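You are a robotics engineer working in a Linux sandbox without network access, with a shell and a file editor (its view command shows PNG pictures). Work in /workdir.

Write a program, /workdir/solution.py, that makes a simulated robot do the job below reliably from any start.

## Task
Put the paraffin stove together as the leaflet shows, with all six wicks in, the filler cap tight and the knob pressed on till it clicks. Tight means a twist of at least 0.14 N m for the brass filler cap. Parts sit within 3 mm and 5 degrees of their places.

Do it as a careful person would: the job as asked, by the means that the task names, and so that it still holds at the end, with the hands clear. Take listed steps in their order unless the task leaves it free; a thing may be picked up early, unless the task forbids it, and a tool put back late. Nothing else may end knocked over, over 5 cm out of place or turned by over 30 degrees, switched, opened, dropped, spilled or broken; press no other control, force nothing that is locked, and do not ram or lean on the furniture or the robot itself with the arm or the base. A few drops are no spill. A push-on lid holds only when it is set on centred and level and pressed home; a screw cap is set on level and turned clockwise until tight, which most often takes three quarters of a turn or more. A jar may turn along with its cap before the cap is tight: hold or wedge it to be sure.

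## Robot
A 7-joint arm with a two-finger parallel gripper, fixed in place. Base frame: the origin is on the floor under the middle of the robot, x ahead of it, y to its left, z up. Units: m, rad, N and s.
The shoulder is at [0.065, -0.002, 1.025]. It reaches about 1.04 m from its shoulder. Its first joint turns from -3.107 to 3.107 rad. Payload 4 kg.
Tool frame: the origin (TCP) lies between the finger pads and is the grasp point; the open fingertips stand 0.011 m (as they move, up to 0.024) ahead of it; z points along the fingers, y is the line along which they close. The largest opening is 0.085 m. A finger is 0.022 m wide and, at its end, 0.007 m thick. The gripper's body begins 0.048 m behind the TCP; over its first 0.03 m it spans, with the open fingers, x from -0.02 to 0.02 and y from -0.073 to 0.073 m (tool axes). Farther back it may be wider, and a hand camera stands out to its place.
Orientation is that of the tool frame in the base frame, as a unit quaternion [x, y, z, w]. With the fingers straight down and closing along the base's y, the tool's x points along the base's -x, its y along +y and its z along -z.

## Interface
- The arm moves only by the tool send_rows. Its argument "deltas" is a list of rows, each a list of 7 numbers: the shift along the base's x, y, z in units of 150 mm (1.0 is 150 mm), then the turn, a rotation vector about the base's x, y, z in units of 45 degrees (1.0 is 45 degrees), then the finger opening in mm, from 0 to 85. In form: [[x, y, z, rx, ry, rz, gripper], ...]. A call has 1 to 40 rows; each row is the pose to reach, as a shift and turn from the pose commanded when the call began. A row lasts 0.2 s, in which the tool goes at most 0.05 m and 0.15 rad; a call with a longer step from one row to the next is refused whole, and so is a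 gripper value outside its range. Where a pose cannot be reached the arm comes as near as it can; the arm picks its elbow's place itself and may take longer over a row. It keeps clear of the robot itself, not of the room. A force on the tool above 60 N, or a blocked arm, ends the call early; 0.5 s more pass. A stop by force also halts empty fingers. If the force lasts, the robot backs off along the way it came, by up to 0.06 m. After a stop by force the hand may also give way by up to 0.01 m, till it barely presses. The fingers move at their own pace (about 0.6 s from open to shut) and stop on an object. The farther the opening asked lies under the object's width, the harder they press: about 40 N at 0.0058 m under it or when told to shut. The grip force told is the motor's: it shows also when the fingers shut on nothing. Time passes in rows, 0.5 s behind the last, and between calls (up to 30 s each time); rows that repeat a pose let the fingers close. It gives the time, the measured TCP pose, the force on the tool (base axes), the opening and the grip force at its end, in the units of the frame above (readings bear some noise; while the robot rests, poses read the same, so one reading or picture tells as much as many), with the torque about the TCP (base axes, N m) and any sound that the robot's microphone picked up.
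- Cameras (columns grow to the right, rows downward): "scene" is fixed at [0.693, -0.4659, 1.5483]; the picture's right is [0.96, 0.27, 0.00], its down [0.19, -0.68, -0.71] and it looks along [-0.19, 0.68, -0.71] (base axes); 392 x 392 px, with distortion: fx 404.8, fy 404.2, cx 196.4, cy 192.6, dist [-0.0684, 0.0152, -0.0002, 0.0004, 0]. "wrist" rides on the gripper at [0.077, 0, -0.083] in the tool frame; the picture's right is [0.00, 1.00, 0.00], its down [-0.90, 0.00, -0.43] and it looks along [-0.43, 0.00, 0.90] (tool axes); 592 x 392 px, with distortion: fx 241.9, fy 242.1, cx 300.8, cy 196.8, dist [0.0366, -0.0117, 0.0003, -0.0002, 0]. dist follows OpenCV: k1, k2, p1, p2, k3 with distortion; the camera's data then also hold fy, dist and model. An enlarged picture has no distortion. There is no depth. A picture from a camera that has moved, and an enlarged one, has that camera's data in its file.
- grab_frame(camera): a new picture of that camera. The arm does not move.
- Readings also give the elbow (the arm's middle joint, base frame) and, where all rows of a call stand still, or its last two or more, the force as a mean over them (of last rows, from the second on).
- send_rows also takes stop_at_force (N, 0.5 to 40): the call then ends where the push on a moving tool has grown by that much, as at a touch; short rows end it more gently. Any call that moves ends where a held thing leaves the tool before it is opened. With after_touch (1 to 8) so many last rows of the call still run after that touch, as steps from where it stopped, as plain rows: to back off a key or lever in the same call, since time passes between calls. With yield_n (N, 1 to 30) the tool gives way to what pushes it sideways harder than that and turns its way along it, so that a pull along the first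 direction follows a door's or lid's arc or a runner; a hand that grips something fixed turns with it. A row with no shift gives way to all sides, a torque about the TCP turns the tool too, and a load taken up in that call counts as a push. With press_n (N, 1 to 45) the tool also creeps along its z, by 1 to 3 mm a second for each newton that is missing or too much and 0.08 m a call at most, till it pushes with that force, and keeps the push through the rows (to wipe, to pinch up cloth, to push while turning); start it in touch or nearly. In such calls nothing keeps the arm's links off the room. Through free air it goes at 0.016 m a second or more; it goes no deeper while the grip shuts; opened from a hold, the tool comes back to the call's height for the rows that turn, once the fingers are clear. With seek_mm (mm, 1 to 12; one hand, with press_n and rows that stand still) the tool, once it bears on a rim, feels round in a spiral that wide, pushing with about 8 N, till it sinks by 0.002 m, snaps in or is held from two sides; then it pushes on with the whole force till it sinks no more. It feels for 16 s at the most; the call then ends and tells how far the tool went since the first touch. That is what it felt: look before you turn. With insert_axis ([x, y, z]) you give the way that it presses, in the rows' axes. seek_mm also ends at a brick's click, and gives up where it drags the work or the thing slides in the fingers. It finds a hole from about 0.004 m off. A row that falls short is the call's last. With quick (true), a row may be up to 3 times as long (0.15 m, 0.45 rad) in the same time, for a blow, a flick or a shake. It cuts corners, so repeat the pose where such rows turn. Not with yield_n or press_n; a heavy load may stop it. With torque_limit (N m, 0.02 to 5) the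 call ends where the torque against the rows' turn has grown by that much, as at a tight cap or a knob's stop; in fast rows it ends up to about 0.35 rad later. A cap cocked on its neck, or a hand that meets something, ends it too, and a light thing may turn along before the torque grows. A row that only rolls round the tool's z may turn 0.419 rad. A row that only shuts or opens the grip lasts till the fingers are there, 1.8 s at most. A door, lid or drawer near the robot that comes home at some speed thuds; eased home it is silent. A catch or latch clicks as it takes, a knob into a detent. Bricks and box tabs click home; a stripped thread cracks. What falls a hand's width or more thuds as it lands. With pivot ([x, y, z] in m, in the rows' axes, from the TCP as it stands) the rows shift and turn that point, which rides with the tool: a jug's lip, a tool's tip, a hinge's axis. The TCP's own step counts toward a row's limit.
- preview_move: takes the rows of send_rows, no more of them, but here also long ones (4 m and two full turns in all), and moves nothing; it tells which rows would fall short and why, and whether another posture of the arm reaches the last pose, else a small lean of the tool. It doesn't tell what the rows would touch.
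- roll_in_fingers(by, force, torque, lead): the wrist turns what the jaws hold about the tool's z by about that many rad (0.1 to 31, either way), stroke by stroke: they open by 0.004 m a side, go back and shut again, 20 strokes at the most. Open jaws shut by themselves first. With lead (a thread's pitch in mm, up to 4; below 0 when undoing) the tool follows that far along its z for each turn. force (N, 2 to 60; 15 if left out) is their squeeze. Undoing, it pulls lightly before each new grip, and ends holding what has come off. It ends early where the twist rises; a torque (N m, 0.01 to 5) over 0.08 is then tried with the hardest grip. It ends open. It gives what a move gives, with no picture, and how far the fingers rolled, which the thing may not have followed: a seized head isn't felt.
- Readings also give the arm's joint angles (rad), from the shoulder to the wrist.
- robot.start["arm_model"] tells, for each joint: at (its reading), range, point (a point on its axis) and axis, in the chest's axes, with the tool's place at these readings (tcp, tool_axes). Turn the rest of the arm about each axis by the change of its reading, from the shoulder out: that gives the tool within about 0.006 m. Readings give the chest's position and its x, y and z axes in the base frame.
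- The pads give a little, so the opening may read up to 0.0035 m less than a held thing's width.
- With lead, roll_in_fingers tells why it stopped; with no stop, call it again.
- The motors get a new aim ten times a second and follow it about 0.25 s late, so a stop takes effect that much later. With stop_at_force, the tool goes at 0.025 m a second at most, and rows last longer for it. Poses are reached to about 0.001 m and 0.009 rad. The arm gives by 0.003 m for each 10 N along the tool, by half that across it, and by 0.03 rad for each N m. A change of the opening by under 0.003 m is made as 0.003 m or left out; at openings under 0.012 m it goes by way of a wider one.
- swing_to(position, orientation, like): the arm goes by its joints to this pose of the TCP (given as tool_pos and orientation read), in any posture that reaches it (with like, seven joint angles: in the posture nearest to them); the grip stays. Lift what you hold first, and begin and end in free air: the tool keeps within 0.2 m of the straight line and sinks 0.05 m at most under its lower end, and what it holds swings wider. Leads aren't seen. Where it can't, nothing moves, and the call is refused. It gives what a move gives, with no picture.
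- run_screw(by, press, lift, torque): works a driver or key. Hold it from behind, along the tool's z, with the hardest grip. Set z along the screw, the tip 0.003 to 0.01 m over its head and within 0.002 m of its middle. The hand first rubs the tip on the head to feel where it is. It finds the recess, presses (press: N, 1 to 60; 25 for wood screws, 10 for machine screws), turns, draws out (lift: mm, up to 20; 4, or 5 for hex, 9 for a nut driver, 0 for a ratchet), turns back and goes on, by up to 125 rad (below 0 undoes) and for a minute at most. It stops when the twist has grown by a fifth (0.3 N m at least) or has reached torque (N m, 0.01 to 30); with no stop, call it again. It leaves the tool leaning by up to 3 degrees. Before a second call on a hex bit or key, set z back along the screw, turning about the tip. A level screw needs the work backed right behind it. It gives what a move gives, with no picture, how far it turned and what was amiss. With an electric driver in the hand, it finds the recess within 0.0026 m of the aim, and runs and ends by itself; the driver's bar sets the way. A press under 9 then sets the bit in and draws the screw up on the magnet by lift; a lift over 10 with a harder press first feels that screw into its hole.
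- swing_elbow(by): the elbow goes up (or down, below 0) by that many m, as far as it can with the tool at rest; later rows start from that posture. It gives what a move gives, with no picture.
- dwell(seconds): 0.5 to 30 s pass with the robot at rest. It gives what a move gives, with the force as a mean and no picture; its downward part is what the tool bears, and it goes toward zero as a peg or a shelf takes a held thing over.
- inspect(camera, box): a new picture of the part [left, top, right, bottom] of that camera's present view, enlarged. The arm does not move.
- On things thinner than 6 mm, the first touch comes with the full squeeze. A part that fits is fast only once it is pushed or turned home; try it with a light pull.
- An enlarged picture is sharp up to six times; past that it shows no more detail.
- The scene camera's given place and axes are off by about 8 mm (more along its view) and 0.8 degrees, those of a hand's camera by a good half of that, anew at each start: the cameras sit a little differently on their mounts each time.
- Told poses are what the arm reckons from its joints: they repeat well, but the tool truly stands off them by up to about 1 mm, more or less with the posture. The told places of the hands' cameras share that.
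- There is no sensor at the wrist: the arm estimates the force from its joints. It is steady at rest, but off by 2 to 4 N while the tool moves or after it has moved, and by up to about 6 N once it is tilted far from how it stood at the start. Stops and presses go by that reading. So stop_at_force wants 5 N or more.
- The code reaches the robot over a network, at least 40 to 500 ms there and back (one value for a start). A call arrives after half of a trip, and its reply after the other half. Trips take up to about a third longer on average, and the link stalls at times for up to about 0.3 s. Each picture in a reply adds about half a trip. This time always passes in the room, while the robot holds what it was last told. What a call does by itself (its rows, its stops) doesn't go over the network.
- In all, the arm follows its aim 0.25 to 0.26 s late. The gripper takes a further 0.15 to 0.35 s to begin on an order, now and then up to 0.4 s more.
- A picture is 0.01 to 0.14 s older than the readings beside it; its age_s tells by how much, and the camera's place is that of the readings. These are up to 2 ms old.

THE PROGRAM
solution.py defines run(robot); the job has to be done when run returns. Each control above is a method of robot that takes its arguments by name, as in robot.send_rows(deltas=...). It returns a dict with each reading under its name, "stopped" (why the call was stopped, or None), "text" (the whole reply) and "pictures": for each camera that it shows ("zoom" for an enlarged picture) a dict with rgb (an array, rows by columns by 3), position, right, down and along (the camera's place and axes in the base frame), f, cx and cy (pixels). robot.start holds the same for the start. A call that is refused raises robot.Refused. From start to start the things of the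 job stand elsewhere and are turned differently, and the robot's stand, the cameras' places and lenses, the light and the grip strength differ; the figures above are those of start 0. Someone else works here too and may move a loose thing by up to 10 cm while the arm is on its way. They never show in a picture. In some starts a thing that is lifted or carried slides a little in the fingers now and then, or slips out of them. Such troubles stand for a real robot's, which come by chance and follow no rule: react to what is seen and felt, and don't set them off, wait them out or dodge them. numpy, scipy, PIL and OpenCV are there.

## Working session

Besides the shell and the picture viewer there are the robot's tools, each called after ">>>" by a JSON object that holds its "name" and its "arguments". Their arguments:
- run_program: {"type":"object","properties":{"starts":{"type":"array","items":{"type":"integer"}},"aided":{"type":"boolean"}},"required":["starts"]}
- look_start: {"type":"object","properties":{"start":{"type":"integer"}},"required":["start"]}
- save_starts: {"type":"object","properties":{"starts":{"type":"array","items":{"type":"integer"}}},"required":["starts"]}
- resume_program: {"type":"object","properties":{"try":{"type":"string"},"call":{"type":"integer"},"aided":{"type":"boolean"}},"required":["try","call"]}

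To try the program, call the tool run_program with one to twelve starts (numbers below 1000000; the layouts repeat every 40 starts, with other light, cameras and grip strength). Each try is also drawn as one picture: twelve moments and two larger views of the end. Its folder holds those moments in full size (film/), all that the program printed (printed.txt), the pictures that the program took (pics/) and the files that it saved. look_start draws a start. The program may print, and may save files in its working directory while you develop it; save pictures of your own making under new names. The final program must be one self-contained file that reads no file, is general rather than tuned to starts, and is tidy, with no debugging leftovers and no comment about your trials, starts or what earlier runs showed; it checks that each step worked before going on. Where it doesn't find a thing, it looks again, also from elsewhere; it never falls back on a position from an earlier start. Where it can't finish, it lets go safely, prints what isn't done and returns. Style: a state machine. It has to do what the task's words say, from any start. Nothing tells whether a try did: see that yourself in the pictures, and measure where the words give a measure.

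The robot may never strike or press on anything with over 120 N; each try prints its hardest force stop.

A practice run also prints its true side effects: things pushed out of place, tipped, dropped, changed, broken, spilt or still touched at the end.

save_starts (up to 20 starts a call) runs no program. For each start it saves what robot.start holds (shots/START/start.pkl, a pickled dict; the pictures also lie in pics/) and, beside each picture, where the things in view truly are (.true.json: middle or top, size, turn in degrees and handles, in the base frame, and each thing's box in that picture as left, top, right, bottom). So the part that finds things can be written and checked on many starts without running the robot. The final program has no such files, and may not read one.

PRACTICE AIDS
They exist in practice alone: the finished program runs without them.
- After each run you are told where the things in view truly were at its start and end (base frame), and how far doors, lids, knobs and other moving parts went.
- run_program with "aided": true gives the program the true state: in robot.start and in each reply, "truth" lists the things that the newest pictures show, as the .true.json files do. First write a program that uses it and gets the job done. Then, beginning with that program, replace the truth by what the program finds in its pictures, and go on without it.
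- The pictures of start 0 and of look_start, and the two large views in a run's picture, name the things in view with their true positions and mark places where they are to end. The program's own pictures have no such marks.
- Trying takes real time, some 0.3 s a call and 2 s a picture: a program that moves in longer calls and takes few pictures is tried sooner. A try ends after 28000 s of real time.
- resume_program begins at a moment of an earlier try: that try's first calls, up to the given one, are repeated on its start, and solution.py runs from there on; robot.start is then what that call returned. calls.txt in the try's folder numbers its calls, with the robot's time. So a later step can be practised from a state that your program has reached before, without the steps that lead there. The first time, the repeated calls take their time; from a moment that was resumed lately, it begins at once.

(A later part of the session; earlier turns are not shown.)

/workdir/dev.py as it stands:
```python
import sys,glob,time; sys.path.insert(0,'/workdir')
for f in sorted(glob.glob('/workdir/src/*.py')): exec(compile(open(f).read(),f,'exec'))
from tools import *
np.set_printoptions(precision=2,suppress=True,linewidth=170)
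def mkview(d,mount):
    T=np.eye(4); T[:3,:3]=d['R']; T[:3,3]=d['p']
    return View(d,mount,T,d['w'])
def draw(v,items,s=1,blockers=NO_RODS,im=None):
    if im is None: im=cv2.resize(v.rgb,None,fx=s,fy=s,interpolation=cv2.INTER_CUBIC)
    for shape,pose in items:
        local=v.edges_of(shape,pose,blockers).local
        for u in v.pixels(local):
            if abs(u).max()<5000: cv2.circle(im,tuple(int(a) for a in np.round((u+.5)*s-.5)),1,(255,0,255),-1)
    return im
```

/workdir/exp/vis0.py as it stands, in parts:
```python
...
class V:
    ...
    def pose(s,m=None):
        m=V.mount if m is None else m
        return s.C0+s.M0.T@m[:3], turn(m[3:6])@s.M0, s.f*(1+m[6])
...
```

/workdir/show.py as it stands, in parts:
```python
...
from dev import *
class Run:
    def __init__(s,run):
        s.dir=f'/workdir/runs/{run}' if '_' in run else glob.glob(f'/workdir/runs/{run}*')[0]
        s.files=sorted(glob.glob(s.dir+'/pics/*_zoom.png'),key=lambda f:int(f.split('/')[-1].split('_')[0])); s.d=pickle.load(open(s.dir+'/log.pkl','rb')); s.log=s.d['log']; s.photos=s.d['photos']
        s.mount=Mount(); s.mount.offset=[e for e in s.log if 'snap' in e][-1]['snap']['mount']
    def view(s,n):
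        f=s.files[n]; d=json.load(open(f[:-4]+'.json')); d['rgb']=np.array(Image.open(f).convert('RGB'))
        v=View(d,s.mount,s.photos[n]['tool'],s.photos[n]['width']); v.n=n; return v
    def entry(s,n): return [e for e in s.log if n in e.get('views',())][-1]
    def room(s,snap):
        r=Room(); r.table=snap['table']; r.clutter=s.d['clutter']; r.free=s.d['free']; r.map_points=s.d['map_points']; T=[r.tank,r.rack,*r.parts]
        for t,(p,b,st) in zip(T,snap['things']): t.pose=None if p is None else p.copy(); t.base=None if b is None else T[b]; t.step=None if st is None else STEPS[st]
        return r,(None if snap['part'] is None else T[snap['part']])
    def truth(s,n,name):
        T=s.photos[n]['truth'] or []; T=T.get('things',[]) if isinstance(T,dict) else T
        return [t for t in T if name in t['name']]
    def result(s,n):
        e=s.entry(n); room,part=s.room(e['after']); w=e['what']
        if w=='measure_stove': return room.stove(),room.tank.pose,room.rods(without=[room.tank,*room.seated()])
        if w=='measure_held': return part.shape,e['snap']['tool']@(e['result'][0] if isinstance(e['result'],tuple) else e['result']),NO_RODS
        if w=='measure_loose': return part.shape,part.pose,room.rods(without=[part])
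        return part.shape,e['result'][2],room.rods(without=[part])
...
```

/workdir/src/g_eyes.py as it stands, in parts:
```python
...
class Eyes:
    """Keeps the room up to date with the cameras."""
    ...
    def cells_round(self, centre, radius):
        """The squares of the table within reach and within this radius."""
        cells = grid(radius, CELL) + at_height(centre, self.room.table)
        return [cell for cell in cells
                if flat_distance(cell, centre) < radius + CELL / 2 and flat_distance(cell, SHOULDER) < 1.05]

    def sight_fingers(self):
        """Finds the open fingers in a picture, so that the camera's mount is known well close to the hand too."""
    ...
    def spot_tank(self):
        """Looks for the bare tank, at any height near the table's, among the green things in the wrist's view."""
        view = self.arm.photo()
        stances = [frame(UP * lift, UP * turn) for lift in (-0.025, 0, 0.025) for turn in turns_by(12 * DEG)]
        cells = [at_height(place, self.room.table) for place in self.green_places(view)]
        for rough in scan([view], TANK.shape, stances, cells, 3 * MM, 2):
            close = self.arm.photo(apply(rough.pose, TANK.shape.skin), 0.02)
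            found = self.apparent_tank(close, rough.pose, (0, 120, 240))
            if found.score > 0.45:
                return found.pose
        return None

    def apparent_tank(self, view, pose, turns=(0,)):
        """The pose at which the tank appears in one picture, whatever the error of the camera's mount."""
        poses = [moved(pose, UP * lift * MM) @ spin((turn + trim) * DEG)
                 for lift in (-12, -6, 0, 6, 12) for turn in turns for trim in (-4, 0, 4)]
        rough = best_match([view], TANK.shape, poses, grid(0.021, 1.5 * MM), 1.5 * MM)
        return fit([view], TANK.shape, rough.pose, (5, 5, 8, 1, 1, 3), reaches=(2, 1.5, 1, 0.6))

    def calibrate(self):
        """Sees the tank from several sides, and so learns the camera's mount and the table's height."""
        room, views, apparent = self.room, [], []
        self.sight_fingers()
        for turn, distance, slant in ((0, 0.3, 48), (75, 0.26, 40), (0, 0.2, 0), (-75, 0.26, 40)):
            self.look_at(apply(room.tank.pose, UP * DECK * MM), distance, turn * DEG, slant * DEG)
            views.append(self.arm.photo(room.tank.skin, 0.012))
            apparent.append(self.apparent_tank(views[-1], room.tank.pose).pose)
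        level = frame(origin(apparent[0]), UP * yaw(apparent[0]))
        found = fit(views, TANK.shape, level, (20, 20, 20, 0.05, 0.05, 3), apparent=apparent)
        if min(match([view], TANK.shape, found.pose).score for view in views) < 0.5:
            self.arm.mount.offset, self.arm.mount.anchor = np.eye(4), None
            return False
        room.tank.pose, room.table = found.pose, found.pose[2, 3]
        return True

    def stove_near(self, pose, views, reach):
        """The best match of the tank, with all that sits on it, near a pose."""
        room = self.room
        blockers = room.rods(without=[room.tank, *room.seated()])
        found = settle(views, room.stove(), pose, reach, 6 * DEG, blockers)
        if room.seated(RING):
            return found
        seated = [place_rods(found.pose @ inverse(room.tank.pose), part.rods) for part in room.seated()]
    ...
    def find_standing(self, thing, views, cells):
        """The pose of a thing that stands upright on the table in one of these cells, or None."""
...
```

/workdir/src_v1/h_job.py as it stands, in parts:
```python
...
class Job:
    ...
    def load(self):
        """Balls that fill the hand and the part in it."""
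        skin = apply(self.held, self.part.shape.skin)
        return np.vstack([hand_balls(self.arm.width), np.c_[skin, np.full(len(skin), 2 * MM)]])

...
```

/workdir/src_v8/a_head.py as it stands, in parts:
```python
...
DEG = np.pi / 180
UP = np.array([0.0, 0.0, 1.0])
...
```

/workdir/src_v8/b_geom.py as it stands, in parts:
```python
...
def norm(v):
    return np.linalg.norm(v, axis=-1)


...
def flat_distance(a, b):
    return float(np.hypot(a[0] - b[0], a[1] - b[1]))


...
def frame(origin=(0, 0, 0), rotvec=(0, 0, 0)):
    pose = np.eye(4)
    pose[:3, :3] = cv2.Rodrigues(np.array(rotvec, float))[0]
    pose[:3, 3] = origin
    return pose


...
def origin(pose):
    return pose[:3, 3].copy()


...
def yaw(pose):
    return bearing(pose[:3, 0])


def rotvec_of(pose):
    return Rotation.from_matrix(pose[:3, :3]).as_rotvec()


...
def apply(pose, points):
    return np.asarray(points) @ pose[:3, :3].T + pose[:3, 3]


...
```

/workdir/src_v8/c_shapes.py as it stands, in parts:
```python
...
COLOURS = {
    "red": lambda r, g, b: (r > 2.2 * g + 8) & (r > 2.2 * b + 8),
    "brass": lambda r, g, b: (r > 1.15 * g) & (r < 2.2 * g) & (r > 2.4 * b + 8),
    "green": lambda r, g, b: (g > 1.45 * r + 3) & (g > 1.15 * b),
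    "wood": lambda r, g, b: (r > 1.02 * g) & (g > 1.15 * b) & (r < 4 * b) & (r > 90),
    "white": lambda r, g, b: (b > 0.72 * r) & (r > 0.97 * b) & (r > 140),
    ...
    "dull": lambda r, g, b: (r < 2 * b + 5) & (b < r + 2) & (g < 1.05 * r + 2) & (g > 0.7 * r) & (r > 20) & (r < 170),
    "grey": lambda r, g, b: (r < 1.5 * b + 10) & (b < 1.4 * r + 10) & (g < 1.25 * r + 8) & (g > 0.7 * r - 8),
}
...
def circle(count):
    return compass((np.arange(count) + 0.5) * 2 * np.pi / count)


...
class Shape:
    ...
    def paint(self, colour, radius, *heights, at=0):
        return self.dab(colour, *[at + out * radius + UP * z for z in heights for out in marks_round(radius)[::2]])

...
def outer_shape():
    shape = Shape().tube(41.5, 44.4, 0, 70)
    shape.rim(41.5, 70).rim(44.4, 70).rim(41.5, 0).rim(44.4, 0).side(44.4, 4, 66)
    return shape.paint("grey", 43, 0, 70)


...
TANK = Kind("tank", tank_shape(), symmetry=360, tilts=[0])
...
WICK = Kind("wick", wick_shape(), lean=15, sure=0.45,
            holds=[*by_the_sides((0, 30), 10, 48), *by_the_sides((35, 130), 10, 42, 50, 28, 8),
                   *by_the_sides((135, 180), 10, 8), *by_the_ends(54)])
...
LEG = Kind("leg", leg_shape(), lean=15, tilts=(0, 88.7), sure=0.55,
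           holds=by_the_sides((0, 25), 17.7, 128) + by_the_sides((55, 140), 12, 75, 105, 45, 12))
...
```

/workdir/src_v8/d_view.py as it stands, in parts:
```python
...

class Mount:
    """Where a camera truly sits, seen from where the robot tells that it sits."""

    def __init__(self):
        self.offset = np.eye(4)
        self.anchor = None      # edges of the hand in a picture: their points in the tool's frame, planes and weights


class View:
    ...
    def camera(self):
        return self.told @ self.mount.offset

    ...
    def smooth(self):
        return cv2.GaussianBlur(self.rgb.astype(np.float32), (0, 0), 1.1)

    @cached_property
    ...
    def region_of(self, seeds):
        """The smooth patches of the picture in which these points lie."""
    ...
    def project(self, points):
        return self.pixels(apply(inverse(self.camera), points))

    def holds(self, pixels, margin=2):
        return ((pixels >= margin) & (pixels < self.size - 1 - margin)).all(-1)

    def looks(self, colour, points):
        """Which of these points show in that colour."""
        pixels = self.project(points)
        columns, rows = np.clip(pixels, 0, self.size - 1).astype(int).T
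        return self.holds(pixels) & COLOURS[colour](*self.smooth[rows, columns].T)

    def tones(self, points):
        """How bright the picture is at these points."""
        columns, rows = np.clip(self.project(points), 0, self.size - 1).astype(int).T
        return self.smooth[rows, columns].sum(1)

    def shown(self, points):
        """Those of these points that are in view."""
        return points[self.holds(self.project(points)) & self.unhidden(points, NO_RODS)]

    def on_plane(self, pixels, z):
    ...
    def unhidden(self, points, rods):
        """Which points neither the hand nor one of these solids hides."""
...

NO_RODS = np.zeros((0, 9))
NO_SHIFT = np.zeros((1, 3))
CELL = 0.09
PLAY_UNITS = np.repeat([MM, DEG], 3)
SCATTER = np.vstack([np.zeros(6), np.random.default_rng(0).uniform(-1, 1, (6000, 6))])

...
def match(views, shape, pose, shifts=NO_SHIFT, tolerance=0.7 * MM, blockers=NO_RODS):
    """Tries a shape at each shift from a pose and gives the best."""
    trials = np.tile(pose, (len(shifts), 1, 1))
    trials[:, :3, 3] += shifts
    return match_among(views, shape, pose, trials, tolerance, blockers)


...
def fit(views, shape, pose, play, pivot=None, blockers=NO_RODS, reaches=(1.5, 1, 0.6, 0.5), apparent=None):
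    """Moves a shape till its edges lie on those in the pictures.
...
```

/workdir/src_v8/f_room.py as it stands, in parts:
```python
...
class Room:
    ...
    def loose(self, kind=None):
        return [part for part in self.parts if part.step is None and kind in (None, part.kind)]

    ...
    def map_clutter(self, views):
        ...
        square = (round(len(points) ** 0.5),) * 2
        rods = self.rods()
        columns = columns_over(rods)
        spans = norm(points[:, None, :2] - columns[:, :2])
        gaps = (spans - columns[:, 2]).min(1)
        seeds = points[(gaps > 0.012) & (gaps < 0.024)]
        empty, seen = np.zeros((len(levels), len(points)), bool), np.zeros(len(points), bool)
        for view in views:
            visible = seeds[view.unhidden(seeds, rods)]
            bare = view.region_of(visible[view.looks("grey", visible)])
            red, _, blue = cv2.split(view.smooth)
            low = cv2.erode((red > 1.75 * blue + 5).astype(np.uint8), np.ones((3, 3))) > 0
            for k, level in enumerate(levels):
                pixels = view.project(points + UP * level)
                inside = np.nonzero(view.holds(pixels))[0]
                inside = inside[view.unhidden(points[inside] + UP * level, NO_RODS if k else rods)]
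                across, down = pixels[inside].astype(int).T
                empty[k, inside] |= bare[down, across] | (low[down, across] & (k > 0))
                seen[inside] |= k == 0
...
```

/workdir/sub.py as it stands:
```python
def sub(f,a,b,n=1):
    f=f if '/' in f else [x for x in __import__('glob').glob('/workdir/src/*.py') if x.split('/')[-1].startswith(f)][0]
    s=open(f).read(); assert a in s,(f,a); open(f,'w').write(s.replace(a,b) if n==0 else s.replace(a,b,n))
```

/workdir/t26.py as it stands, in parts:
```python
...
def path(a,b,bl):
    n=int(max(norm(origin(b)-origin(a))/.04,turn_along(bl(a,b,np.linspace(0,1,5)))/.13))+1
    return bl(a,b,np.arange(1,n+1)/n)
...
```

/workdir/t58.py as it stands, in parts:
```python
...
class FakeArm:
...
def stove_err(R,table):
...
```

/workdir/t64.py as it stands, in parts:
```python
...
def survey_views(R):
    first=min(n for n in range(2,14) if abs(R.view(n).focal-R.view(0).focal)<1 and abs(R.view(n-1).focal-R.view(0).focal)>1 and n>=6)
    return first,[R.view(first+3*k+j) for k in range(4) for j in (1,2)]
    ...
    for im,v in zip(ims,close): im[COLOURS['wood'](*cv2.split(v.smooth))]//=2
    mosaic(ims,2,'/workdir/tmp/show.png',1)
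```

```bash
cd /workdir && python - <<'EOF'
import sys; sys.path.insert(0,'/workdir')
from sub import sub
sub('d_','''class Mount:
    """Where a camera truly sits, seen from where the robot tells that it sits."""

    def __init__(self):
        self.offset = np.eye(4)
        self.anchor = None      # edges of the hand in a picture: their points in the tool's frame, planes and weights
''','''WHITE = 300     # the tone toward which a colour cast fades


class Mount:
    """What has been learnt about a camera."""

    def __init__(self):
        self.offset = np.eye(4)     # where it truly sits, seen from where the robot tells that it sits
        self.anchor = None          # edges of the hand in a picture: points in the tool's frame, planes and weights
        self.gains = np.ones(3)     # what takes the colour cast out of its red, green and blue

    def balance(self, grey):
        """Sets the gains from the colour in which something grey shows."""
        cast = np.log((grey + 1) / (WHITE - grey) / (1.02, 1.05, 0.94))
        self.gains = np.exp(-0.8 * np.clip(cast - cast.mean(), -0.3, 0.3))
''')
sub('d_','''        return cv2.GaussianBlur(self.rgb.astype(np.float32), (0, 0), 1.1)
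''','''        tones, gains = cv2.GaussianBlur(self.rgb.astype(np.float32), (0, 0), 1.1), self.mount.gains.astype(np.float32)
        return tones * gains / (1 + (gains - 1) * tones / WHITE)
''')
sub('d_','''    def looks(self, colour, points):
        """Which of these points show in that colour."""
        pixels = self.project(points)
        columns, rows = np.clip(pixels, 0, self.size - 1).astype(int).T
        return self.holds(pixels) & COLOURS[colour](*self.smooth[rows, columns].T)

    def tones(self, points):
        """How bright the picture is at these points."""
        columns, rows = np.clip(self.project(points), 0, self.size - 1).astype(int).T
        return self.smooth[rows, columns].sum(1)

    def shown(self, points):
        """Those of these points that are in view."""
        return points[self.holds(self.project(points)) & self.unhidden(points, NO_RODS)]
''','''    def colours(self, points):
        columns, rows = np.clip(self.project(points), 0, self.size - 1).astype(int).T
        return self.smooth[rows, columns]

    def tones(self, points):
        """How bright the picture is at these points."""
        return self.colours(points).sum(1)

    def shown(self, points, rods=NO_RODS):
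        """Those of these points that are in view, past the hand and these solids."""
        return points[self.holds(self.project(points)) & self.unhidden(points, rods)]
''')
sub('d_','''NO_RODS = np.zeros((0, 9))
NO_SHIFT''','''NO_SHIFT''')
sub('d_','''WHITE = 300     # the tone toward which a colour cast fades


class Mount''','''NO_RODS = np.zeros((0, 9))
WHITE = 300     # the tone toward which a colour cast fades


class Mount''')
sub('f_','''            visible = seeds[view.unhidden(seeds, rods)]
            bare = view.region_of(visible[view.looks("grey", visible)])
''','''            visible = view.shown(seeds, rods)
            bare = view.region_of(visible[COLOURS["grey"](*view.colours(visible).T)])
''')
sub('g_','''        room.tank.pose, room.table = found.pose, found.pose[2, 3]
        return True
''','''        room.tank.pose, room.table = found.pose, found.pose[2, 3]
        self.balance_colours(views)
        return True

    def balance_colours(self, views):
        """Learns the camera's colour cast from the grey table round the tank."""
        tank = self.room.tank
        ring = origin(tank.pose) + circle(60) * 0.135
        self.arm.mount.balance(np.median(np.vstack([view.colours(view.shown(ring, tank.rods)) for view in views]), 0))
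''')
sub('c_','''    "grey": lambda''','''    "drab": lambda r, g, b: (r < 1.9 * b + 10) & (b < 1.4 * r + 10) & (g < 1.25 * r + 8) & (g > 0.65 * r - 8),
    "grey": lambda''')
sub('c_','''    return shape.paint("grey", 43, 0, 70)''','''    return shape.paint("drab", 43, 0, 70)''')
EOF
grep -n '"white"\|looks(' src/*.py; grep -n "NO_RODS = " -B3 -A3 src/*.py
python - <<'EOF'
s=open('/workdir/show.py').read()
s=s.replace("""['snap']['mount']
""","""['snap']['mount']
        if WB[0]:
            first=min(n for n in range(2,14) if abs(s.view(n).focal-s.view(0).focal)<1 and abs(s.view(n-1).focal-s.view(0).focal)>1 and n>=6)
            room,_=s.room([e for e in s.log if 'snap' in e][0]['snap']); E=Eyes(s,room); E.balance_colours([s.view(n) for n in range(first-4,first)])
""",1).replace("class Run:","WB=[True]\nclass Run:")
open('/workdir/show.py','w').write(s)
EOF
cat > t72.py <<'EOF'
from t64 import *
res=[r for r in pickle.load(open('tmp/cols.pkl','rb')) if r]
for run,tab,strip,out in res:
    R=Run(run); m=Mount(); m.balance(tab); print(run,R.mount.gains,m.gains)
EOF
python t72.py
```

```text
src/c_shapes.py:10:    "white": lambda r, g, b: (b > 0.72 * r) & (r > 0.97 * b) & (r > 140),
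src/d_view.py-29-Edges = namedtuple("Edges", "points local normals cues weights")
src/d_view.py-30-
src/d_view.py-31-
src/d_view.py:32:NO_RODS = np.zeros((0, 9))
src/d_view.py-33-WHITE = 300     # the tone toward which a colour cast fades
src/d_view.py-34-
src/d_view.py-35-
025_start10 [0.96 0.98 1.06] [0.98 0.97 1.05]
025_start11 [1.12 1.03 0.87] [1.12 1.04 0.86]
025_start12 [0.98 0.99 1.03] [0.99 0.99 1.02]
025_start13 [1.03 0.98 0.99] [1.03 1.   0.97]
025_start14 [0.97 1.   1.03] [0.97 1.01 1.02]
025_start9 [1.11 0.97 0.93] [1.08 1.01 0.92]
026_start16 [1.03 1.   0.98] [1.04 0.99 0.97]
026_start17 [1.   0.99 1.01] [0.97 1.02 1.01]
026_start18 [1.05 0.97 0.99] [1.04 0.98 0.99]
026_start19 [1.07 1.   0.93] [1.07 1.01 0.93]
027_start42 [0.97 0.98 1.05] [0.96 0.99 1.06]
027_start45 [1.18 0.97 0.88] [1.18 0.98 0.87]
027_start47 [1.17 0.99 0.87] [1.15 1.02 0.85]
027_start51 [1.02 1.02 0.96] [1.01 1.03 0.96]
027_start53 [0.94 1.02 1.04] [0.94 1.03 1.04]
027_start58 [1.03 1.   0.97] [1.03 1.   0.98]
028_start80 [1.01 0.97 1.02] [1. 1. 1.]
028_start81 [0.93 0.99 1.09] [0.94 0.99 1.07]
028_start82 [0.98 1.   1.03] [0.97 1.01 1.02]
028_start83 [1.14 1.02 0.86] [1.13 1.04 0.86]
028_start84 [0.92 0.98 1.1 ] [0.93 0.99 1.08]
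028_start85 [0.93 1.01 1.07] [0.93 1.02 1.06]
028_start86 [0.99 0.95 1.06] [0.98 0.98 1.04]
028_start87 [1.   0.99 1.01] [0.99 1.01 1.  ]
028_start88 [1.08 1.   0.92] [1.07 1.02 0.91]
028_start95 [1.08 0.99 0.93] [1.08 1.   0.92]
028_start96 [1.   1.   1.01] [0.97 1.02 1.01]
028_start97 [1.03 0.97 1.  ] [1.02 0.99 0.99]
029_start124 [1.05 1.01 0.95] [1.04 1.01 0.95]
029_start131 [1.   0.98 1.02] [0.99 0.99 1.02]
029_start134 [0.98 1.   1.02] [0.97 1.01 1.03]
029_start89 [0.9  0.95 1.17] [0.89 0.96 1.17]
029_start90 [0.97 1.03 1.  ] [0.98 1.02 1.  ]
029_start91 [1.   0.98 1.02] [1.   0.98 1.03]
029_start92 [1.02 1.02 0.97] [1.02 1.03 0.96]
029_start93 [1.04 0.99 0.97] [1.04 0.99 0.97]
029_start94 [0.99 0.98 1.03] [0.99 1.   1.01]
029_start96 [0.99 0.99 1.01] [0.98 1.01 1.01]
029_start98 [0.99 1.   1.01] [1.01 1.   0.99]
029_start99 [0.99 0.98 1.03] [1.   0.97 1.03]
030_start160 [1.08 1.   0.93] [1.07 0.99 0.94]
030_start161 [1.02 0.98 1.  ] [1.02 0.99 0.98]
030_start162 [1.   0.99 1.01] [0.98 1.01 1.01]
030_start163 [0.97 0.96 1.07] [0.95 0.99 1.06]
030_start164 [1.13 0.99 0.89] [1.12 0.99 0.9 ]
030_start165 [1.07 0.99 0.95] [1.05 1.01 0.94]
030_start166 [0.89 1.01 1.11] [0.88 1.03 1.1 ]
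030_start167 [0.96 0.97 1.07] [0.95 0.98 1.08]
030_start168 [0.93 0.98 1.1 ] [0.92 1.   1.08]
030_start169 [1.08 0.97 0.95] [1.07 1.   0.94]
030_start170 [1.01 0.99 1.01] [1.02 0.98 1.  ]
030_start89 [0.89 0.96 1.18] [0.9  0.96 1.17]
```

```bash
cd /workdir && sed -i '/^    "white": lambda/d' src/c_shapes.py && python - <<'EOF'
import sys; sys.path.insert(0,'/workdir')
from sub import sub
sub('d_','''Edges = namedtuple("Edges", "points local normals cues weights")


NO_RODS''','''Edges = namedtuple("Edges", "points local normals cues weights")

NO_RODS''')
EOF
cat > t73.py <<'EOF'
from t64 import *
import dev
from multiprocessing import Pool
TN = {'knob':'red wick knob','filler cap':'brass filler cap','inner sleeve':'inner burner sleeve','outer sleeve':'outer burner sleeve','chimney':'green chimney','top ring':'black top ring','pan support':'pan support'}
def one(run):
    try: R=Run(run)
    except Exception as e: return None
    room,_=R.room([e for e in R.log if 'snap' in e][0]['snap'])
    old={t:t.pose for t in (room.rack,*room.parts)}
    for t in (room.rack,*room.parts): t.pose=None; t.base=None
    first,close=survey_views(R); E=Eyes(FakeArm(R),room)
    cells=[cell for cell in E.cells_round(room.tank.middle,0.7) if any(view.holds(view.project(cell),-40) for view in close)]
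    kept=[]; c0=dev.clearest
    def c(ms):
        ms=list(ms); kept.append(ms); return c0(ms)
    dev.clearest=c; out={}
    for thing in sorted([*room.loose(), room.rack], key=lambda other: -other.shape.extent):
        if thing.kind not in (WICK,LEG):
            thing.pose=E.find_standing(thing,close,cells)
            tr=[t['centre'] for n in range(first,first+12) for t in R.truth(n,TN.get(thing.kind.name,'xx'))]
            if not tr and old[thing] is not None: tr=[apply(old[thing],thing.shape.middle)]
            out[thing.kind.name]=(kept[-1],tr,thing.shape.middle)
    dev.clearest=c0
    return run,{k:([(m.score,m.size,apply(m.pose,mid)) for m in ms],tr) for k,(ms,tr,mid) in out.items()}
if __name__=='__main__':
    runs=[d.split('/')[-1] for p in sys.argv[2:] for d in sorted(glob.glob('runs/'+p+'*'))]
    with Pool(2) as P: res=P.map(one,runs,1)
    pickle.dump(res,open('tmp/'+sys.argv[1],'wb'))
EOF
cat > t74.py <<'EOF'
from dev import *
res=[r for r in pickle.load(open('tmp/'+sys.argv[1],'rb')) if r]
print(' '*13,''.join(k[:11].ljust(12) for k in res[0][1]))
A=[]
for run,out in res:
    row=[]
    for k,(ms,tr) in out.items():
        d=lambda m:min([flat_distance(m[2],np.array(t)) for t in tr],default=9)
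        row.append((max([m[0] for m in ms if d(m)<.008],default=0),max([m[0] for m in ms if d(m)>=.008],default=0)))
    A.append(row)
    if len(sys.argv)>2 or any(g<.45 or b>g-.1 or b>.4 for g,b in row): print(run.ljust(13),''.join('%.2f %.2f%s  '%(g,b,'!' if g<.45 or b>g-.1 else ' ') for g,b in row))
A=np.array(A); print('median',np.median(A,0).ravel())
EOF
export OMP_NUM_THREADS=1; time python t73.py sv1.pkl 030_start166 030_start89 030_start160 030_start161; python t74.py sv1.pkl all
```

```text
              rack        top ring    chimney     pan support outer sleev inner sleev filler cap  knob        
030_start166  0.51 0.33   0.77 0.00   0.73 0.25   0.79 0.24   0.56 0.42   0.65 0.33   0.81 0.21   0.74 0.15   
030_start89   0.65 0.42   0.85 0.00   0.76 0.19   0.80 0.28   0.53 0.32   0.60 0.26   0.75 0.23   0.59 0.16   
030_start160  0.41 0.30!  0.51 0.00   0.45 0.21!  0.71 0.16   0.46 0.41!  0.00 0.56!  0.53 0.27   0.41 0.23!  
030_start161  0.60 0.38   0.60 0.00   0.54 0.17   0.79 0.25   0.46 0.33   0.56 0.24   0.78 0.25   0.71 0.18   
median [0.56 0.35 0.69 0.   0.64 0.2  0.79 0.25 0.5  0.37 0.58 0.3  0.76 0.24 0.65 0.17]
real	1m57.553s
user	3m51.690s
sys	0m0.456s
```

```bash
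cd /workdir && head -30 runs/030_start160/printed.txt | cut -c1-200; grep "measure_loose" runs/030_start160/printed.txt | cut -c1-150 | head -40; python show.py 030_start160 2- 3- 4- 5- 6- 7- 8- 9- 10- 
```

```text
>> find_tank knob t=0 cpu=0 call=0
>> survey knob t=39 cpu=5 call=19
>> choose_part knob t=89 cpu=83 call=37
>> approach knob t=89 cpu=83 call=37
      grip cost 0.23 (10, 0, 0, 0) rel -9 pitch 10 roll 0 crowd 0.0 open 14 (725.0 296.2 0.0) tilt 0.0 dir 0 yaw 0.0
      measure_loose v [20] score 0.69 (724.9 297.6 -0.0) tilt 0.0 dir 0 yaw 0.0 
      measure_loose v [21] score 0.73 (724.8 298.3 0.0) tilt 0.0 dir 0 yaw 0.0 
>> take_hold knob t=98 cpu=84 call=41
>> carry knob t=104 cpu=84 call=44
      setting cost 0.01 seat rel -2 pitch 10 roll -0 (656.4 342.7 89.4) tilt 0.0 dir 119 yaw 13.3
      measure_held v [22] 0.58/18 0.69/20 0.70/21  change [ 0.5  0.3 -0. ] 0.1deg w 27.6 
>> line_up knob t=110 cpu=85 call=47
      measure_held v [23] 0.70/21 0.66/20 0.75/24  change [ 0.4  0.5 -0. ] 0.3deg w 27.6 
      measure_stove v [24, 25] scores 0.72 (576.3 363.2 0.0) tilt 0.0 dir 0 yaw -46.3 | T-e [-0.1  2.6  1. ] tilt 0 yaw -48.0
      measure_held v [26] 0.67/20 0.68/21 0.70/22  change [ 0.2  0.5 -0. ] 0.4deg w 27.6 
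      measure_stove v [27, 28] scores 0.65 (576.1 363.7 0.0) tilt 0.0 dir 0 yaw -46.5 | T-e [0.1 2.1 1. ] tilt 0 yaw -48.0
>> lower knob t=114 cpu=86 call=55
>> let_go knob t=117 cpu=86 call=56
      measure_seated v [29] 0.76/29 0.77/30 score 0.76 off [-0.7  0.   0. ] tilt 0.1 yaw -0.0 
>> press_knob knob t=120 cpu=87 call=59
   !! stopped in row 4: TOUCH | None | F [-0.9 -0.1  0. ] w 0.0 tcp [661.7 343.3 871.7] q [ 0.5  1.  -0.2  0.7  0.2  1.3 -0.1] []
   !!  | snap | F [-3.1 -0.5 26.5] w 0.0 tcp [661.2 343.2 870.1] q [ 0.5  1.  -0.2  0.7  0.2  1.3 -0.1] []
>> choose_part filler cap t=135 cpu=87 call=70
>> approach filler cap t=135 cpu=87 call=70
      grip cost 0.42 (15, 0, 0, 1) rel 2 pitch 15 roll 0 crowd 0.0 open 14 (802.4 -24.3 0.0) tilt 0.0 dir 0 yaw 0.0
      measure_loose v [30] score 0.73 (799.2 -21.6 -0.0) tilt 0.0 dir 0 yaw 0.0 | T-e [ 0.3 -0.4  0.5] tilt 0 yaw 68.0
      measure_loose v [31] score 0.74 (799.3 -21.8 0.0) tilt 0.0 dir 0 yaw 0.0 | T-e [ 0.1 -0.2  0.5] tilt 0 yaw 68.0
>> take_hold filler cap t=141 cpu=87 call=74
>> carry filler cap t=147 cpu=87 call=77
      setting cost 0.05 seat rel -6 pitch 15 roll 0 (515.2 305.9 92.0) tilt 0.0 dir 2 yaw 28.5
      measure_loose v [20] score 0.69 (724.9 297.6 -0.0) tilt 0.0 dir 0 yaw 0.0 
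      measure_loose v [21] score 0.73 (724.8 298.3 0.0) tilt 0.0 dir 0 yaw 0.0 
      measure_loose v [30] score 0.73 (799.2 -21.6 -0.0) tilt 0.0 dir 0 yaw 0.0 | T-e [ 0.3 -0.4  0.5] tilt 0 yaw 68.0
      measure_loose v [31] score 0.74 (799.3 -21.8 0.0) tilt 0.0 dir 0 yaw 0.0 | T-e [ 0.1 -0.2  0.5] tilt 0 yaw 68.0
      measure_loose v [42] score 0.74 (355.4 409.1 5.0) tilt 0.0 dir 0 yaw 137.4 | T-e [-0.6  1.1  1. ] tilt 0 yaw -44.0
      measure_loose v [43] score 0.75 (355.1 410.3 5.0) tilt 0.0 dir 0 yaw 137.4 | T-e [-0.3 -0.1  1. ] tilt 0 yaw -44.0
      measure_loose v [52] score 0.73 (325.4 439.1 5.0) tilt 0.0 dir 0 yaw 137.4 | T-e [-0.5  0.   1. ] tilt 0 yaw -44.0
      measure_loose v [53] score 0.80 (325.0 439.3 5.0) tilt 0.0 dir 0 yaw 137.4 | T-e [-0.2 -0.1  1. ] tilt 0 yaw -44.0
      measure_loose v [62] score 0.80 (295.5 468.1 5.0) tilt 0.0 dir 0 yaw 137.4 | T-e [-0.7  0.   1. ] tilt 0 yaw -44.0
      measure_loose v [63] score 0.79 (294.8 468.8 5.0) tilt 0.0 dir 0 yaw 137.4 | T-e [-0.  -0.7  1. ] tilt 0 yaw -44.0
      measure_loose v [72] score 0.76 (265.3 496.9 5.0) tilt 0.0 dir 0 yaw 137.4 | T-e [-1.5  0.3  1. ] tilt 0 yaw -44.0
      measure_loose v [73] score 0.77 (264.5 497.8 5.0) tilt 0.0 dir 0 yaw 137.4 | T-e [-0.7 -0.6  1. ] tilt 0 yaw -44.0
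      measure_loose v [82] score 0.74 (265.6 558.1 5.0) tilt 0.0 dir 0 yaw 137.4 | T-e [-0.8  0.1  1. ] tilt 0 yaw -44.0
      measure_loose v [83] score 0.72 (265.2 558.5 5.0) tilt 0.0 dir 0 yaw 137.4 | T-e [-0.4 -0.3  1. ] tilt 0 yaw -44.0
      measure_loose v [92] score 0.68 (235.2 526.5 5.0) tilt 0.0 dir 0 yaw 137.4 | T-e [-1.4 -0.4  1. ] tilt 0 yaw -44.0
      measure_loose v [93] score 0.76 (234.5 527.1 5.0) tilt 0.0 dir 0 yaw 137.4 | T-e [-0.6 -0.9  1. ] tilt 0 yaw -44.0
      measure_loose v [102] score 0.81 (550.1 174.0 -0.0) tilt 0.0 dir 0 yaw 0.0 | T-e [-0.1 -0.   1. ] tilt 0 yaw -64.0
      measure_loose v [103] score 0.81 (550.3 174.7 -0.1) tilt 0.0 dir 0 yaw 0.0 | T-e [-0.3 -0.7  1.1] tilt 0 yaw -64.0
      measure_loose v [112] score 0.66 (639.2 136.4 -0.1) tilt 0.0 dir 0 yaw 0.0 | T-e [2.3 0.6 1.2] tilt 0 yaw -44.0
      measure_loose v [113] score 0.65 (639.4 136.5 -0.3) tilt 0.0 dir 0 yaw 0.0 | T-e [2.1 0.5 1.3] tilt 0 yaw -44.0
      measure_loose v [122] score 0.78 (463.5 531.3 -0.1) tilt 0.0 dir 0 yaw 0.0 | T-e [-0.5 -2.3  0.6] tilt 0 yaw -43.0
      measure_loose v [123] score 0.78 (463.3 531.1 -0.0) tilt 0.0 dir 0 yaw 0.0 | T-e [-0.3 -2.1  0.5] tilt 0 yaw -43.0
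      measure_loose v [132] score 0.75 (385.3 441.5 5.0) tilt 0.0 dir 0 yaw 137.4 | T-e [-0.7 -1.2  0.5] tilt 0 yaw -44.0
      measure_loose v [133] score 0.75 (385.3 441.2 5.0) tilt 0.0 dir 0 yaw 137.4 | T-e [-0.6 -0.9  0.5] tilt 0 yaw -44.0
      measure_loose v [145] score 0.72 (355.2 470.5 5.0) tilt 0.0 dir 0 yaw 137.4 | T-e [-0.5 -0.2  0.5] tilt 0 yaw -44.0
      measure_loose v [146] score 0.73 (354.9 470.5 5.0) tilt 0.0 dir 0 yaw 137.4 | T-e [-0.3 -0.2  0.5] tilt 0 yaw -44.0
      measure_loose v [161] score 0.71 (325.0 499.8 5.0) tilt 0.0 dir 0 yaw 137.4 | T-e [-0.3 -0.5  0.5] tilt 0 yaw -44.0
      measure_loose v [162] score 0.73 (325.0 499.8 5.0) tilt 0.0 dir 0 yaw 137.4 | T-e [-0.4 -0.5  0.5] tilt 0 yaw -44.0
      measure_loose v [177] score 0.80 (830.4 173.0 0.1) tilt 0.0 dir 0 yaw 77.3 | T-e [-2.4 -2.7  0.6] tilt 0 yaw -44.0
      measure_loose v [178] score 0.75 (829.9 173.4 0.2) tilt 0.0 dir 0 yaw 77.8 | T-e [-1.9 -3.1  0.5] tilt 0 yaw -44.0
      measure_loose v [188] score 0.13 (377.9 698.8 0.0) tilt 0.0 dir 0 yaw 53.1 | T-e [85.1 28.2  0.5] tilt 0 yaw 146.0
      measure_loose v [196] score 0.77 (463.2 727.9 -0.1) tilt 0.0 dir -139 yaw 57.5 | T-e [-0.2 -0.9  0.6] tilt 0 yaw 146.0
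      measure_loose v [197] score 0.78 (463.5 728.1 -0.2) tilt 0.0 dir -139 yaw 57.5 | T-e [-0.5 -1.1  0.7] tilt 0 yaw 146.0
```

View /workdir/tmp/show.png

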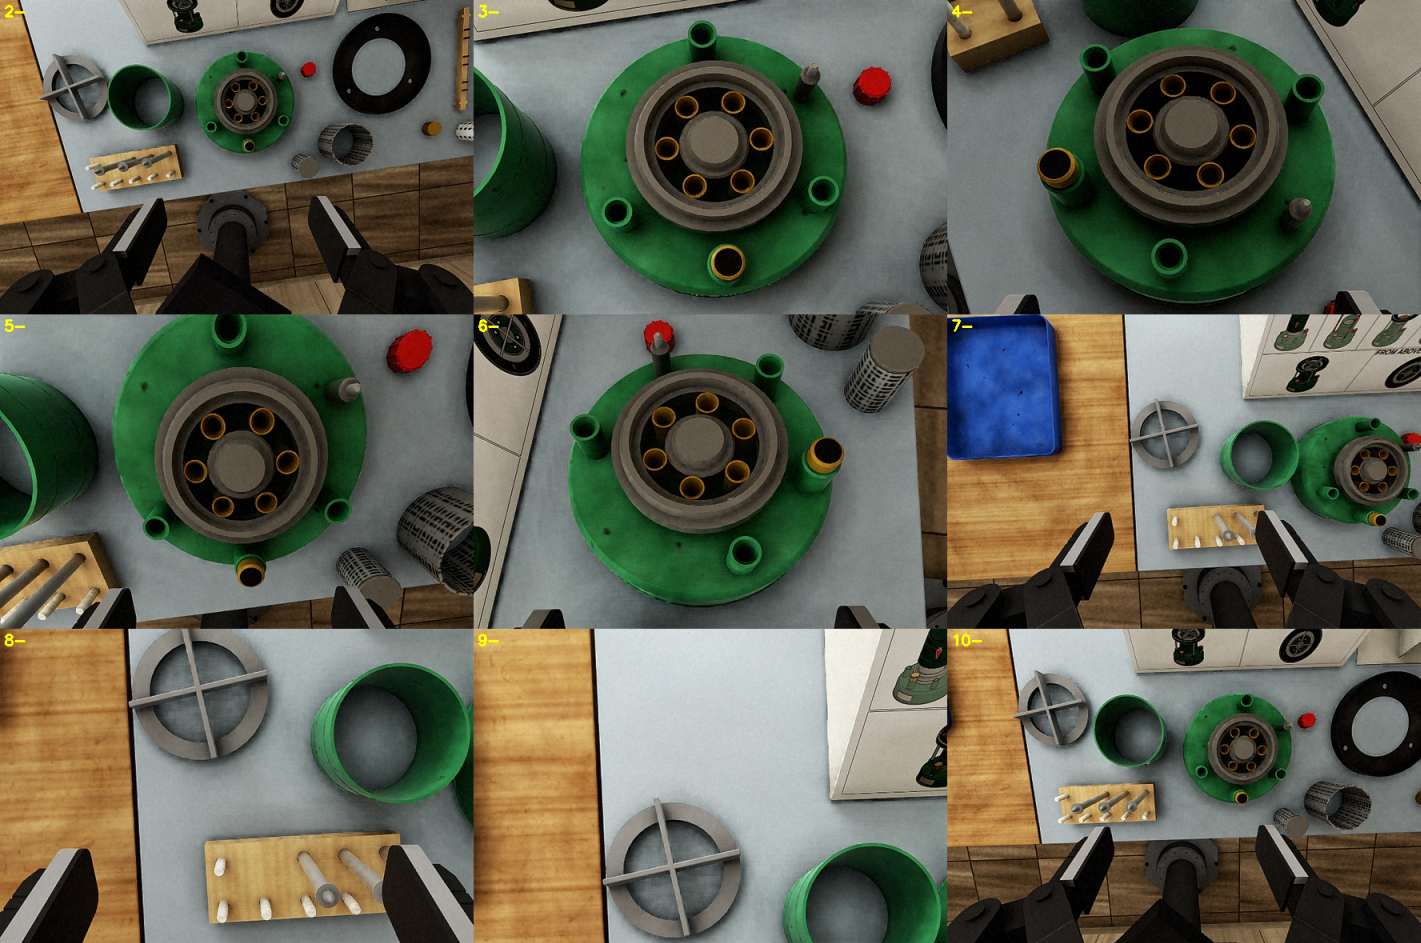

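```bash
cd /workdir && cat > t75.py <<'EOF'
from t58 import *
from multiprocessing import Pool
def one(run):
    R=Run(run); room,_=R.room([e for e in R.log if 'snap' in e][0]['snap'])
    first=min(n for n in range(2,14) if abs(R.view(n).focal-R.view(0).focal)<1 and abs(R.view(n-1).focal-R.view(0).focal)>1 and n>=6)
    views=[R.view(n) for n in range(first-4,first)]
    tr=[R.truth(n,'stove tank') for n in range(first-4,first)]
    s=run.ljust(13)+' scores %s'%np.array([match([v],TANK.shape,room.tank.pose).score for v in views])
    s+=' T-e %s'%((np.array(tr[-1][0]['centre'])-room.tank.middle)*1e3)+' moved %.1f'%(1e3*norm(np.array(tr[-1][0]['centre'])-tr[0][0]['centre']))
    s+=' dyaw %.1f'%(tr[-1][0]['yaw']-yaw(room.tank.pose)/DEG)
    s+=' mount %s %s'%(origin(R.mount.offset)*1e3,rotvec_of(R.mount.offset)/DEG)
    e=stove_err(R,room.table); s+=' stove rms %.1f'%np.sqrt((e[:,:2]**2).sum(1).mean())
    return s
if __name__=='__main__':
    runs=[d.split('/')[-1] for p in sys.argv[1:] for d in sorted(glob.glob('runs/'+p+'*'))]
    with Pool(2) as P: print('\n'.join(P.map(one,runs,1)))
EOF
export OMP_NUM_THREADS=1; python t75.py 029 030
```

```text
029_start124  scores [0.82 0.8  0.69 0.77] T-e [-0.62  0.41 -0.1 ] moved 0.0 dyaw 0.1 mount [ 0.69 -2.29 -9.11] [ 0.15  0.34 -0.1 ] stove rms 0.8
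029_start131  scores [0.84 0.81 0.7  0.76] T-e [ 0.15 -0.46 -0.32] moved 0.0 dyaw -0.2 mount [-3.32 -3.08 -2.81] [ 0.23 -0.03 -0.01] stove rms 0.6
029_start134  scores [0.75 0.77 0.67 0.73] T-e [-1.04 -1.38 -0.38] moved 0.0 dyaw -0.0 mount [-2.25  1.24 -0.04] [0.84 0.02 0.28] stove rms 2.2
029_start89   scores [0.8  0.79 0.66 0.76] T-e [ 1.24 -0.78  0.14] moved 0.0 dyaw -0.0 mount [-0.06  0.78 -6.57] [-0.09 -0.31 -0.22] stove rms 1.1
029_start90   scores [0.82 0.78 0.71 0.79] T-e [-0.21 -0.12 -0.28] moved 0.0 dyaw 0.4 mount [ 0.5  -5.13 -1.39] [-0.59 -0.33 -0.05] stove rms 0.7
029_start91   scores [0.84 0.8  0.69 0.76] T-e [ 0.12  0.18 -0.71] moved 0.0 dyaw -0.2 mount [ 1.14 -2.29 -0.57] [ 0.02 -0.06 -0.24] stove rms 0.4
029_start92   scores [0.83 0.78 0.7  0.77] T-e [ 0.09 -0.39  0.37] moved 0.0 dyaw -0.1 mount [ 1.55 -3.08 -2.52] [-0.65  0.22  0.25] stove rms 0.5
029_start93   scores [0.83 0.79 0.7  0.74] T-e [ 0.58 -1.47 -0.18] moved 0.0 dyaw -0.1 mount [-0.61  0.66  3.95] [0.27 0.05 0.48] stove rms 1.2
029_start94   scores [0.81 0.75 0.65 0.72] T-e [-0.78  0.51 -0.2 ] moved 0.0 dyaw 0.1 mount [ 2.24  0.17 -7.02] [-0.13  0.27 -0.05] stove rms 0.5
029_start96   scores [0.81 0.78 0.66 0.76] T-e [1.55 0.91 0.24] moved 0.0 dyaw -0.3 mount [-3.29 -1.98  7.45] [-0.26  0.09 -0.12] stove rms 0.8
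029_start98   scores [0.76 0.8  0.66 0.75] T-e [ 0.24 -1.4   0.13] moved 0.0 dyaw -0.4 mount [ 2.76 -1.2   6.48] [ 0.1   0.13 -0.1 ] stove rms 1.2
029_start99   scores [0.85 0.77 0.65 0.74] T-e [ 0.04 -0.46 -0.24] moved 0.0 dyaw -0.1 mount [-0.99  4.87  0.91] [-0.27  0.34 -0.31] stove rms 0.8
030_start160  scores [0.81 0.72 0.61 0.63] T-e [ 0.33 -1.15  1.  ] moved 0.0 dyaw -1.3 mount [-2.43 -1.52  3.03] [ 0.08  1.38 -1.06] stove rms 1.7
030_start161  scores [0.78 0.68 0.66 0.69] T-e [-1.59 -1.   -1.21] moved 0.0 dyaw -0.4 mount [ 5.72  0.74 -3.34] [ 0.27  0.53 -0.51] stove rms 2.2
030_start162  scores [0.8  0.76 0.67 0.72] T-e [-1.18  0.55 -0.57] moved 0.0 dyaw 0.1 mount [ 3.52 -3.48 -2.73] [-0.1   0.8   0.03] stove rms 1.2
030_start163  scores [0.7  0.71 0.69 0.79] T-e [-0.69 -1.83 -0.52] moved 0.0 dyaw 0.0 mount [ 3.25 -1.69  4.17] [ 0.17 -0.29  0.23] stove rms 2.2
030_start164  scores [0.82 0.81 0.72 0.76] T-e [0.81 0.61 0.03] moved 0.0 dyaw 0.0 mount [-1.99 -1.67 -0.23] [-0.3  -0.15  0.28] stove rms 1.1
030_start165  scores [0.79 0.73 0.61 0.68] T-e [ 0.61 -1.38 -0.59] moved 0.0 dyaw 0.0 mount [-2.39 -1.88  4.61] [ 0.03  0.43 -0.03] stove rms 1.0
030_start166  scores [0.8  0.79 0.64 0.71] T-e [ 1.69 -0.22  0.17] moved 0.0 dyaw -0.1 mount [-2.22 -0.41  2.11] [0.05 0.06 0.18] stove rms 1.1
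030_start167  scores [0.77 0.77 0.68 0.72] T-e [-0.68 -0.77 -0.43] moved 0.0 dyaw -0.0 mount [5.31 2.23 3.84] [-0.33  0.31  0.16] stove rms 0.8
030_start168  scores [0.82 0.77 0.71 0.76] T-e [ 0.57 -1.03 -0.37] moved 0.0 dyaw 0.2 mount [ 0.48 -1.12  3.64] [ 0.28  0.13 -0.13] stove rms 1.0
030_start169  scores [0.82 0.8  0.7  0.74] T-e [-0.03 -1.26 -0.53] moved 0.0 dyaw 0.1 mount [ 3.04 -3.01 12.81] [-0.34 -0.14 -0.16] stove rms 1.4
030_start170  scores [0.8  0.76 0.66 0.73] T-e [ 1.05 -1.25 -0.2 ] moved 0.0 dyaw 0.2 mount [ 3.59  0.37 -5.89] [-0.88 -0.26 -0.04] stove rms 1.2
030_start89   scores [0.66 0.79 0.68 0.72] T-e [ 1.16 -0.8  -0.12] moved 0.0 dyaw 0.1 mount [ 0.09  1.15 -6.67] [ 0.   -0.35 -0.13] stove rms 1.1
```

```bash
cd /workdir && cat > t76.py <<'EOF'
from t58 import *
for run in sys.argv[1:]:
    R=Run(run); room,_=R.room([e for e in R.log if 'snap' in e][0]['snap'])
    first=min(n for n in range(2,14) if abs(R.view(n).focal-R.view(0).focal)<1 and abs(R.view(n-1).focal-R.view(0).focal)>1 and n>=6)
    views=[R.view(n) for n in range(first-4,first)]; tr=R.truth(first-1,'stove tank')[0]
    arm=FakeArm(R); E=Eyes(arm,room)
    def rep(tag,pose): print(tag.ljust(10),np.array([match([v],TANK.shape,pose).score for v in views]),'T-e',(np.array(tr['centre'])-apply(pose,TANK.shape.middle))*1e3,'dyaw %.1f'%(tr['yaw']-yaw(pose)/DEG),origin(R.mount.offset)*1e3,rotvec_of(R.mount.offset)/DEG)
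    rep('logged',room.tank.pose)
    for anchor in (1,0):
        R.mount.offset=np.eye(4); R.mount.anchor=None; arm.queue=[first-5]
        if anchor: E.sight_fingers()
        pose=room.tank.pose
        for it in range(3):
            ap=[E.apparent_tank(v,pose).pose for v in views]
            if it==0: print('   apparent',[(np.round((origin(a)-origin(pose))*1e3,1),round(yaw(a)/DEG,1),round(match([v],TANK.shape,a).score,2)) for a,v in zip(ap,views)])
            level=frame(origin(ap[0]),UP*yaw(ap[0]))
            pose=fit(views,TANK.shape,level,(20,20,20,.05,.05,3),apparent=ap).pose; rep('anchor%d'%anchor,pose)
    print([R.truth(n,'stove tank')[0]['centre'] for n in range(0,first+6) if R.truth(n,'stove tank')][::3])
EOF
python t76.py 030_start160 030_start161 030_start163
```

```text
logged     [0.81 0.72 0.61 0.63] T-e [ 0.33 -1.15  1.  ] dyaw -1.3 [-2.43 -1.52  3.03] [ 0.08  1.38 -1.06]
   apparent [(array([-4.3,  1.6,  2.3]), -47.8, np.float64(0.85)), (array([-2.1, -3.2,  1.4]), -47.8, np.float64(0.81)), (array([-2.7,  2. ,  3. ]), -48.1, np.float64(0.71)), (array([0.9, 3.9, 1.5]), -47.8, np.float64(0.75))]
anchor1    [0.81 0.72 0.61 0.63] T-e [ 0.33 -1.15  1.  ] dyaw -1.3 [-2.41 -1.52  3.03] [ 0.08  1.37 -1.05]
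anchor1    [0.81 0.72 0.61 0.63] T-e [ 0.33 -1.15  1.  ] dyaw -1.3 [-2.42 -1.52  3.03] [ 0.08  1.38 -1.06]
anchor1    [0.81 0.72 0.61 0.63] T-e [ 0.33 -1.14  1.01] dyaw -1.3 [-2.42 -1.52  3.03] [ 0.08  1.38 -1.06]
   apparent [(array([-4.3,  1.6,  2.3]), -47.8, np.float64(0.85)), (array([-2.1, -3.2,  1.4]), -47.8, np.float64(0.81)), (array([-2.7,  2. ,  3. ]), -48.1, np.float64(0.71)), (array([0.9, 3.9, 1.5]), -47.8, np.float64(0.75))]
anchor0    [0.85 0.81 0.71 0.75] T-e [-0.06 -0.95 -0.18] dyaw 0.5 [ 0.34 -0.74  1.44] [0.28 0.49 0.68]
anchor0    [0.85 0.81 0.71 0.75] T-e [-0.06 -0.95 -0.18] dyaw 0.5 [ 0.34 -0.74  1.44] [0.28 0.49 0.69]
anchor0    [0.85 0.81 0.71 0.75] T-e [-0.06 -0.95 -0.18] dyaw 0.6 [ 0.33 -0.74  1.44] [0.28 0.49 0.7 ]
[[0.576, 0.366, 0.79], [0.576, 0.366, 0.79], [0.576, 0.366, 0.79], [0.576, 0.366, 0.79], [0.576, 0.366, 0.79]]
logged     [0.78 0.68 0.66 0.69] T-e [-1.59 -1.   -1.21] dyaw -0.4 [ 5.72  0.74 -3.34] [ 0.27  0.53 -0.51]
   apparent [(array([-5.3,  5. , -3.1]), -46.2, np.float64(0.83)), (array([-6.9, -2.9, -5.5]), -46.4, np.float64(0.77)), (array([-5.8,  3.3, -3.2]), -46.2, np.float64(0.7)), (array([ 3.8,  6.9, -2.6]), -46.2, np.float64(0.81))]
anchor1    [0.78 0.68 0.66 0.69] T-e [-1.59 -1.01 -1.21] dyaw -0.4 [ 5.72  0.74 -3.34] [ 0.27  0.53 -0.5 ]
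anchor1    [0.78 0.68 0.66 0.69] T-e [-1.59 -1.01 -1.21] dyaw -0.4 [ 5.72  0.74 -3.34] [ 0.27  0.53 -0.51]
anchor1    [0.78 0.68 0.66 0.69] T-e [-1.6  -1.01 -1.22] dyaw -0.4 [ 5.72  0.74 -3.34] [ 0.27  0.53 -0.51]
   apparent [(array([-5.3,  5. , -3.1]), -46.2, np.float64(0.83)), (array([-6.9, -2.9, -5.5]), -46.4, np.float64(0.77)), (array([-5.8,  3.3, -3.2]), -46.2, np.float64(0.7)), (array([ 3.8,  6.9, -2.6]), -46.2, np.float64(0.81))]
anchor0    [0.82 0.67 0.67 0.8 ] T-e [-1.74 -1.08 -0.3 ] dyaw 0.5 [ 6.01 -1.84 -2.84] [-0.27  0.3   0.28]
anchor0    [0.82 0.67 0.67 0.79] T-e [-1.74 -1.08 -0.29] dyaw 0.5 [ 6.01 -1.84 -2.85] [-0.27  0.3   0.29]
anchor0    [0.82 0.67 0.67 0.79] T-e [-1.74 -1.09 -0.29] dyaw 0.5 [ 6.   -1.84 -2.84] [-0.27  0.3   0.28]
[[0.5, 0.439, 0.79], [0.5, 0.439, 0.79], [0.5, 0.439, 0.79], [0.5, 0.439, 0.79], [0.5, 0.439, 0.79]]
logged     [0.7  0.71 0.69 0.79] T-e [-0.69 -1.83 -0.52] dyaw 0.0 [ 3.25 -1.69  4.17] [ 0.17 -0.29  0.23]
   apparent [(array([-2.9, -0.5,  4.8]), -44.8, np.float64(0.84)), (array([ 0.9, -4.1,  4. ]), -44.8, np.float64(0.76)), (array([-2. ,  1.7,  4.8]), -44.8, np.float64(0.71)), (array([-1.8,  3. ,  2.8]), -44.8, np.float64(0.8))]
anchor1    [0.7  0.71 0.69 0.79] T-e [-0.69 -1.83 -0.52] dyaw 0.0 [ 3.25 -1.69  4.17] [ 0.17 -0.29  0.23]
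anchor1    [0.7  0.71 0.69 0.79] T-e [-0.69 -1.83 -0.51] dyaw 0.0 [ 3.24 -1.69  4.17] [ 0.17 -0.28  0.23]
anchor1    [0.7  0.71 0.69 0.79] T-e [-0.69 -1.83 -0.51] dyaw 0.0 [ 3.24 -1.69  4.17] [ 0.17 -0.28  0.23]
   apparent [(array([-2.9, -0.5,  4.8]), -44.8, np.float64(0.84)), (array([ 0.9, -4.1,  4. ]), -44.8, np.float64(0.76)), (array([-2. ,  1.7,  4.8]), -44.8, np.float64(0.71)), (array([-1.8,  3. ,  2.8]), -44.8, np.float64(0.8))]
anchor0    [0.82 0.77 0.7  0.77] T-e [-0.78 -1.84  0.55] dyaw 0.1 [ 3.49 -4.95  4.7 ] [-0.58 -0.34  0.3 ]
anchor0    [0.82 0.77 0.7  0.77] T-e [-0.78 -1.84  0.54] dyaw 0.1 [ 3.48 -4.95  4.7 ] [-0.58 -0.34  0.3 ]
anchor0    [0.82 0.77 0.7  0.77] T-e [-0.78 -1.84  0.55] dyaw 0.1 [ 3.48 -4.95  4.7 ] [-0.58 -0.34  0.31]
[[0.371, 0.357, 0.79], [0.371, 0.357, 0.79], [0.371, 0.357, 0.79], [0.371, 0.357, 0.79], [0.371, 0.357, 0.79]]
```

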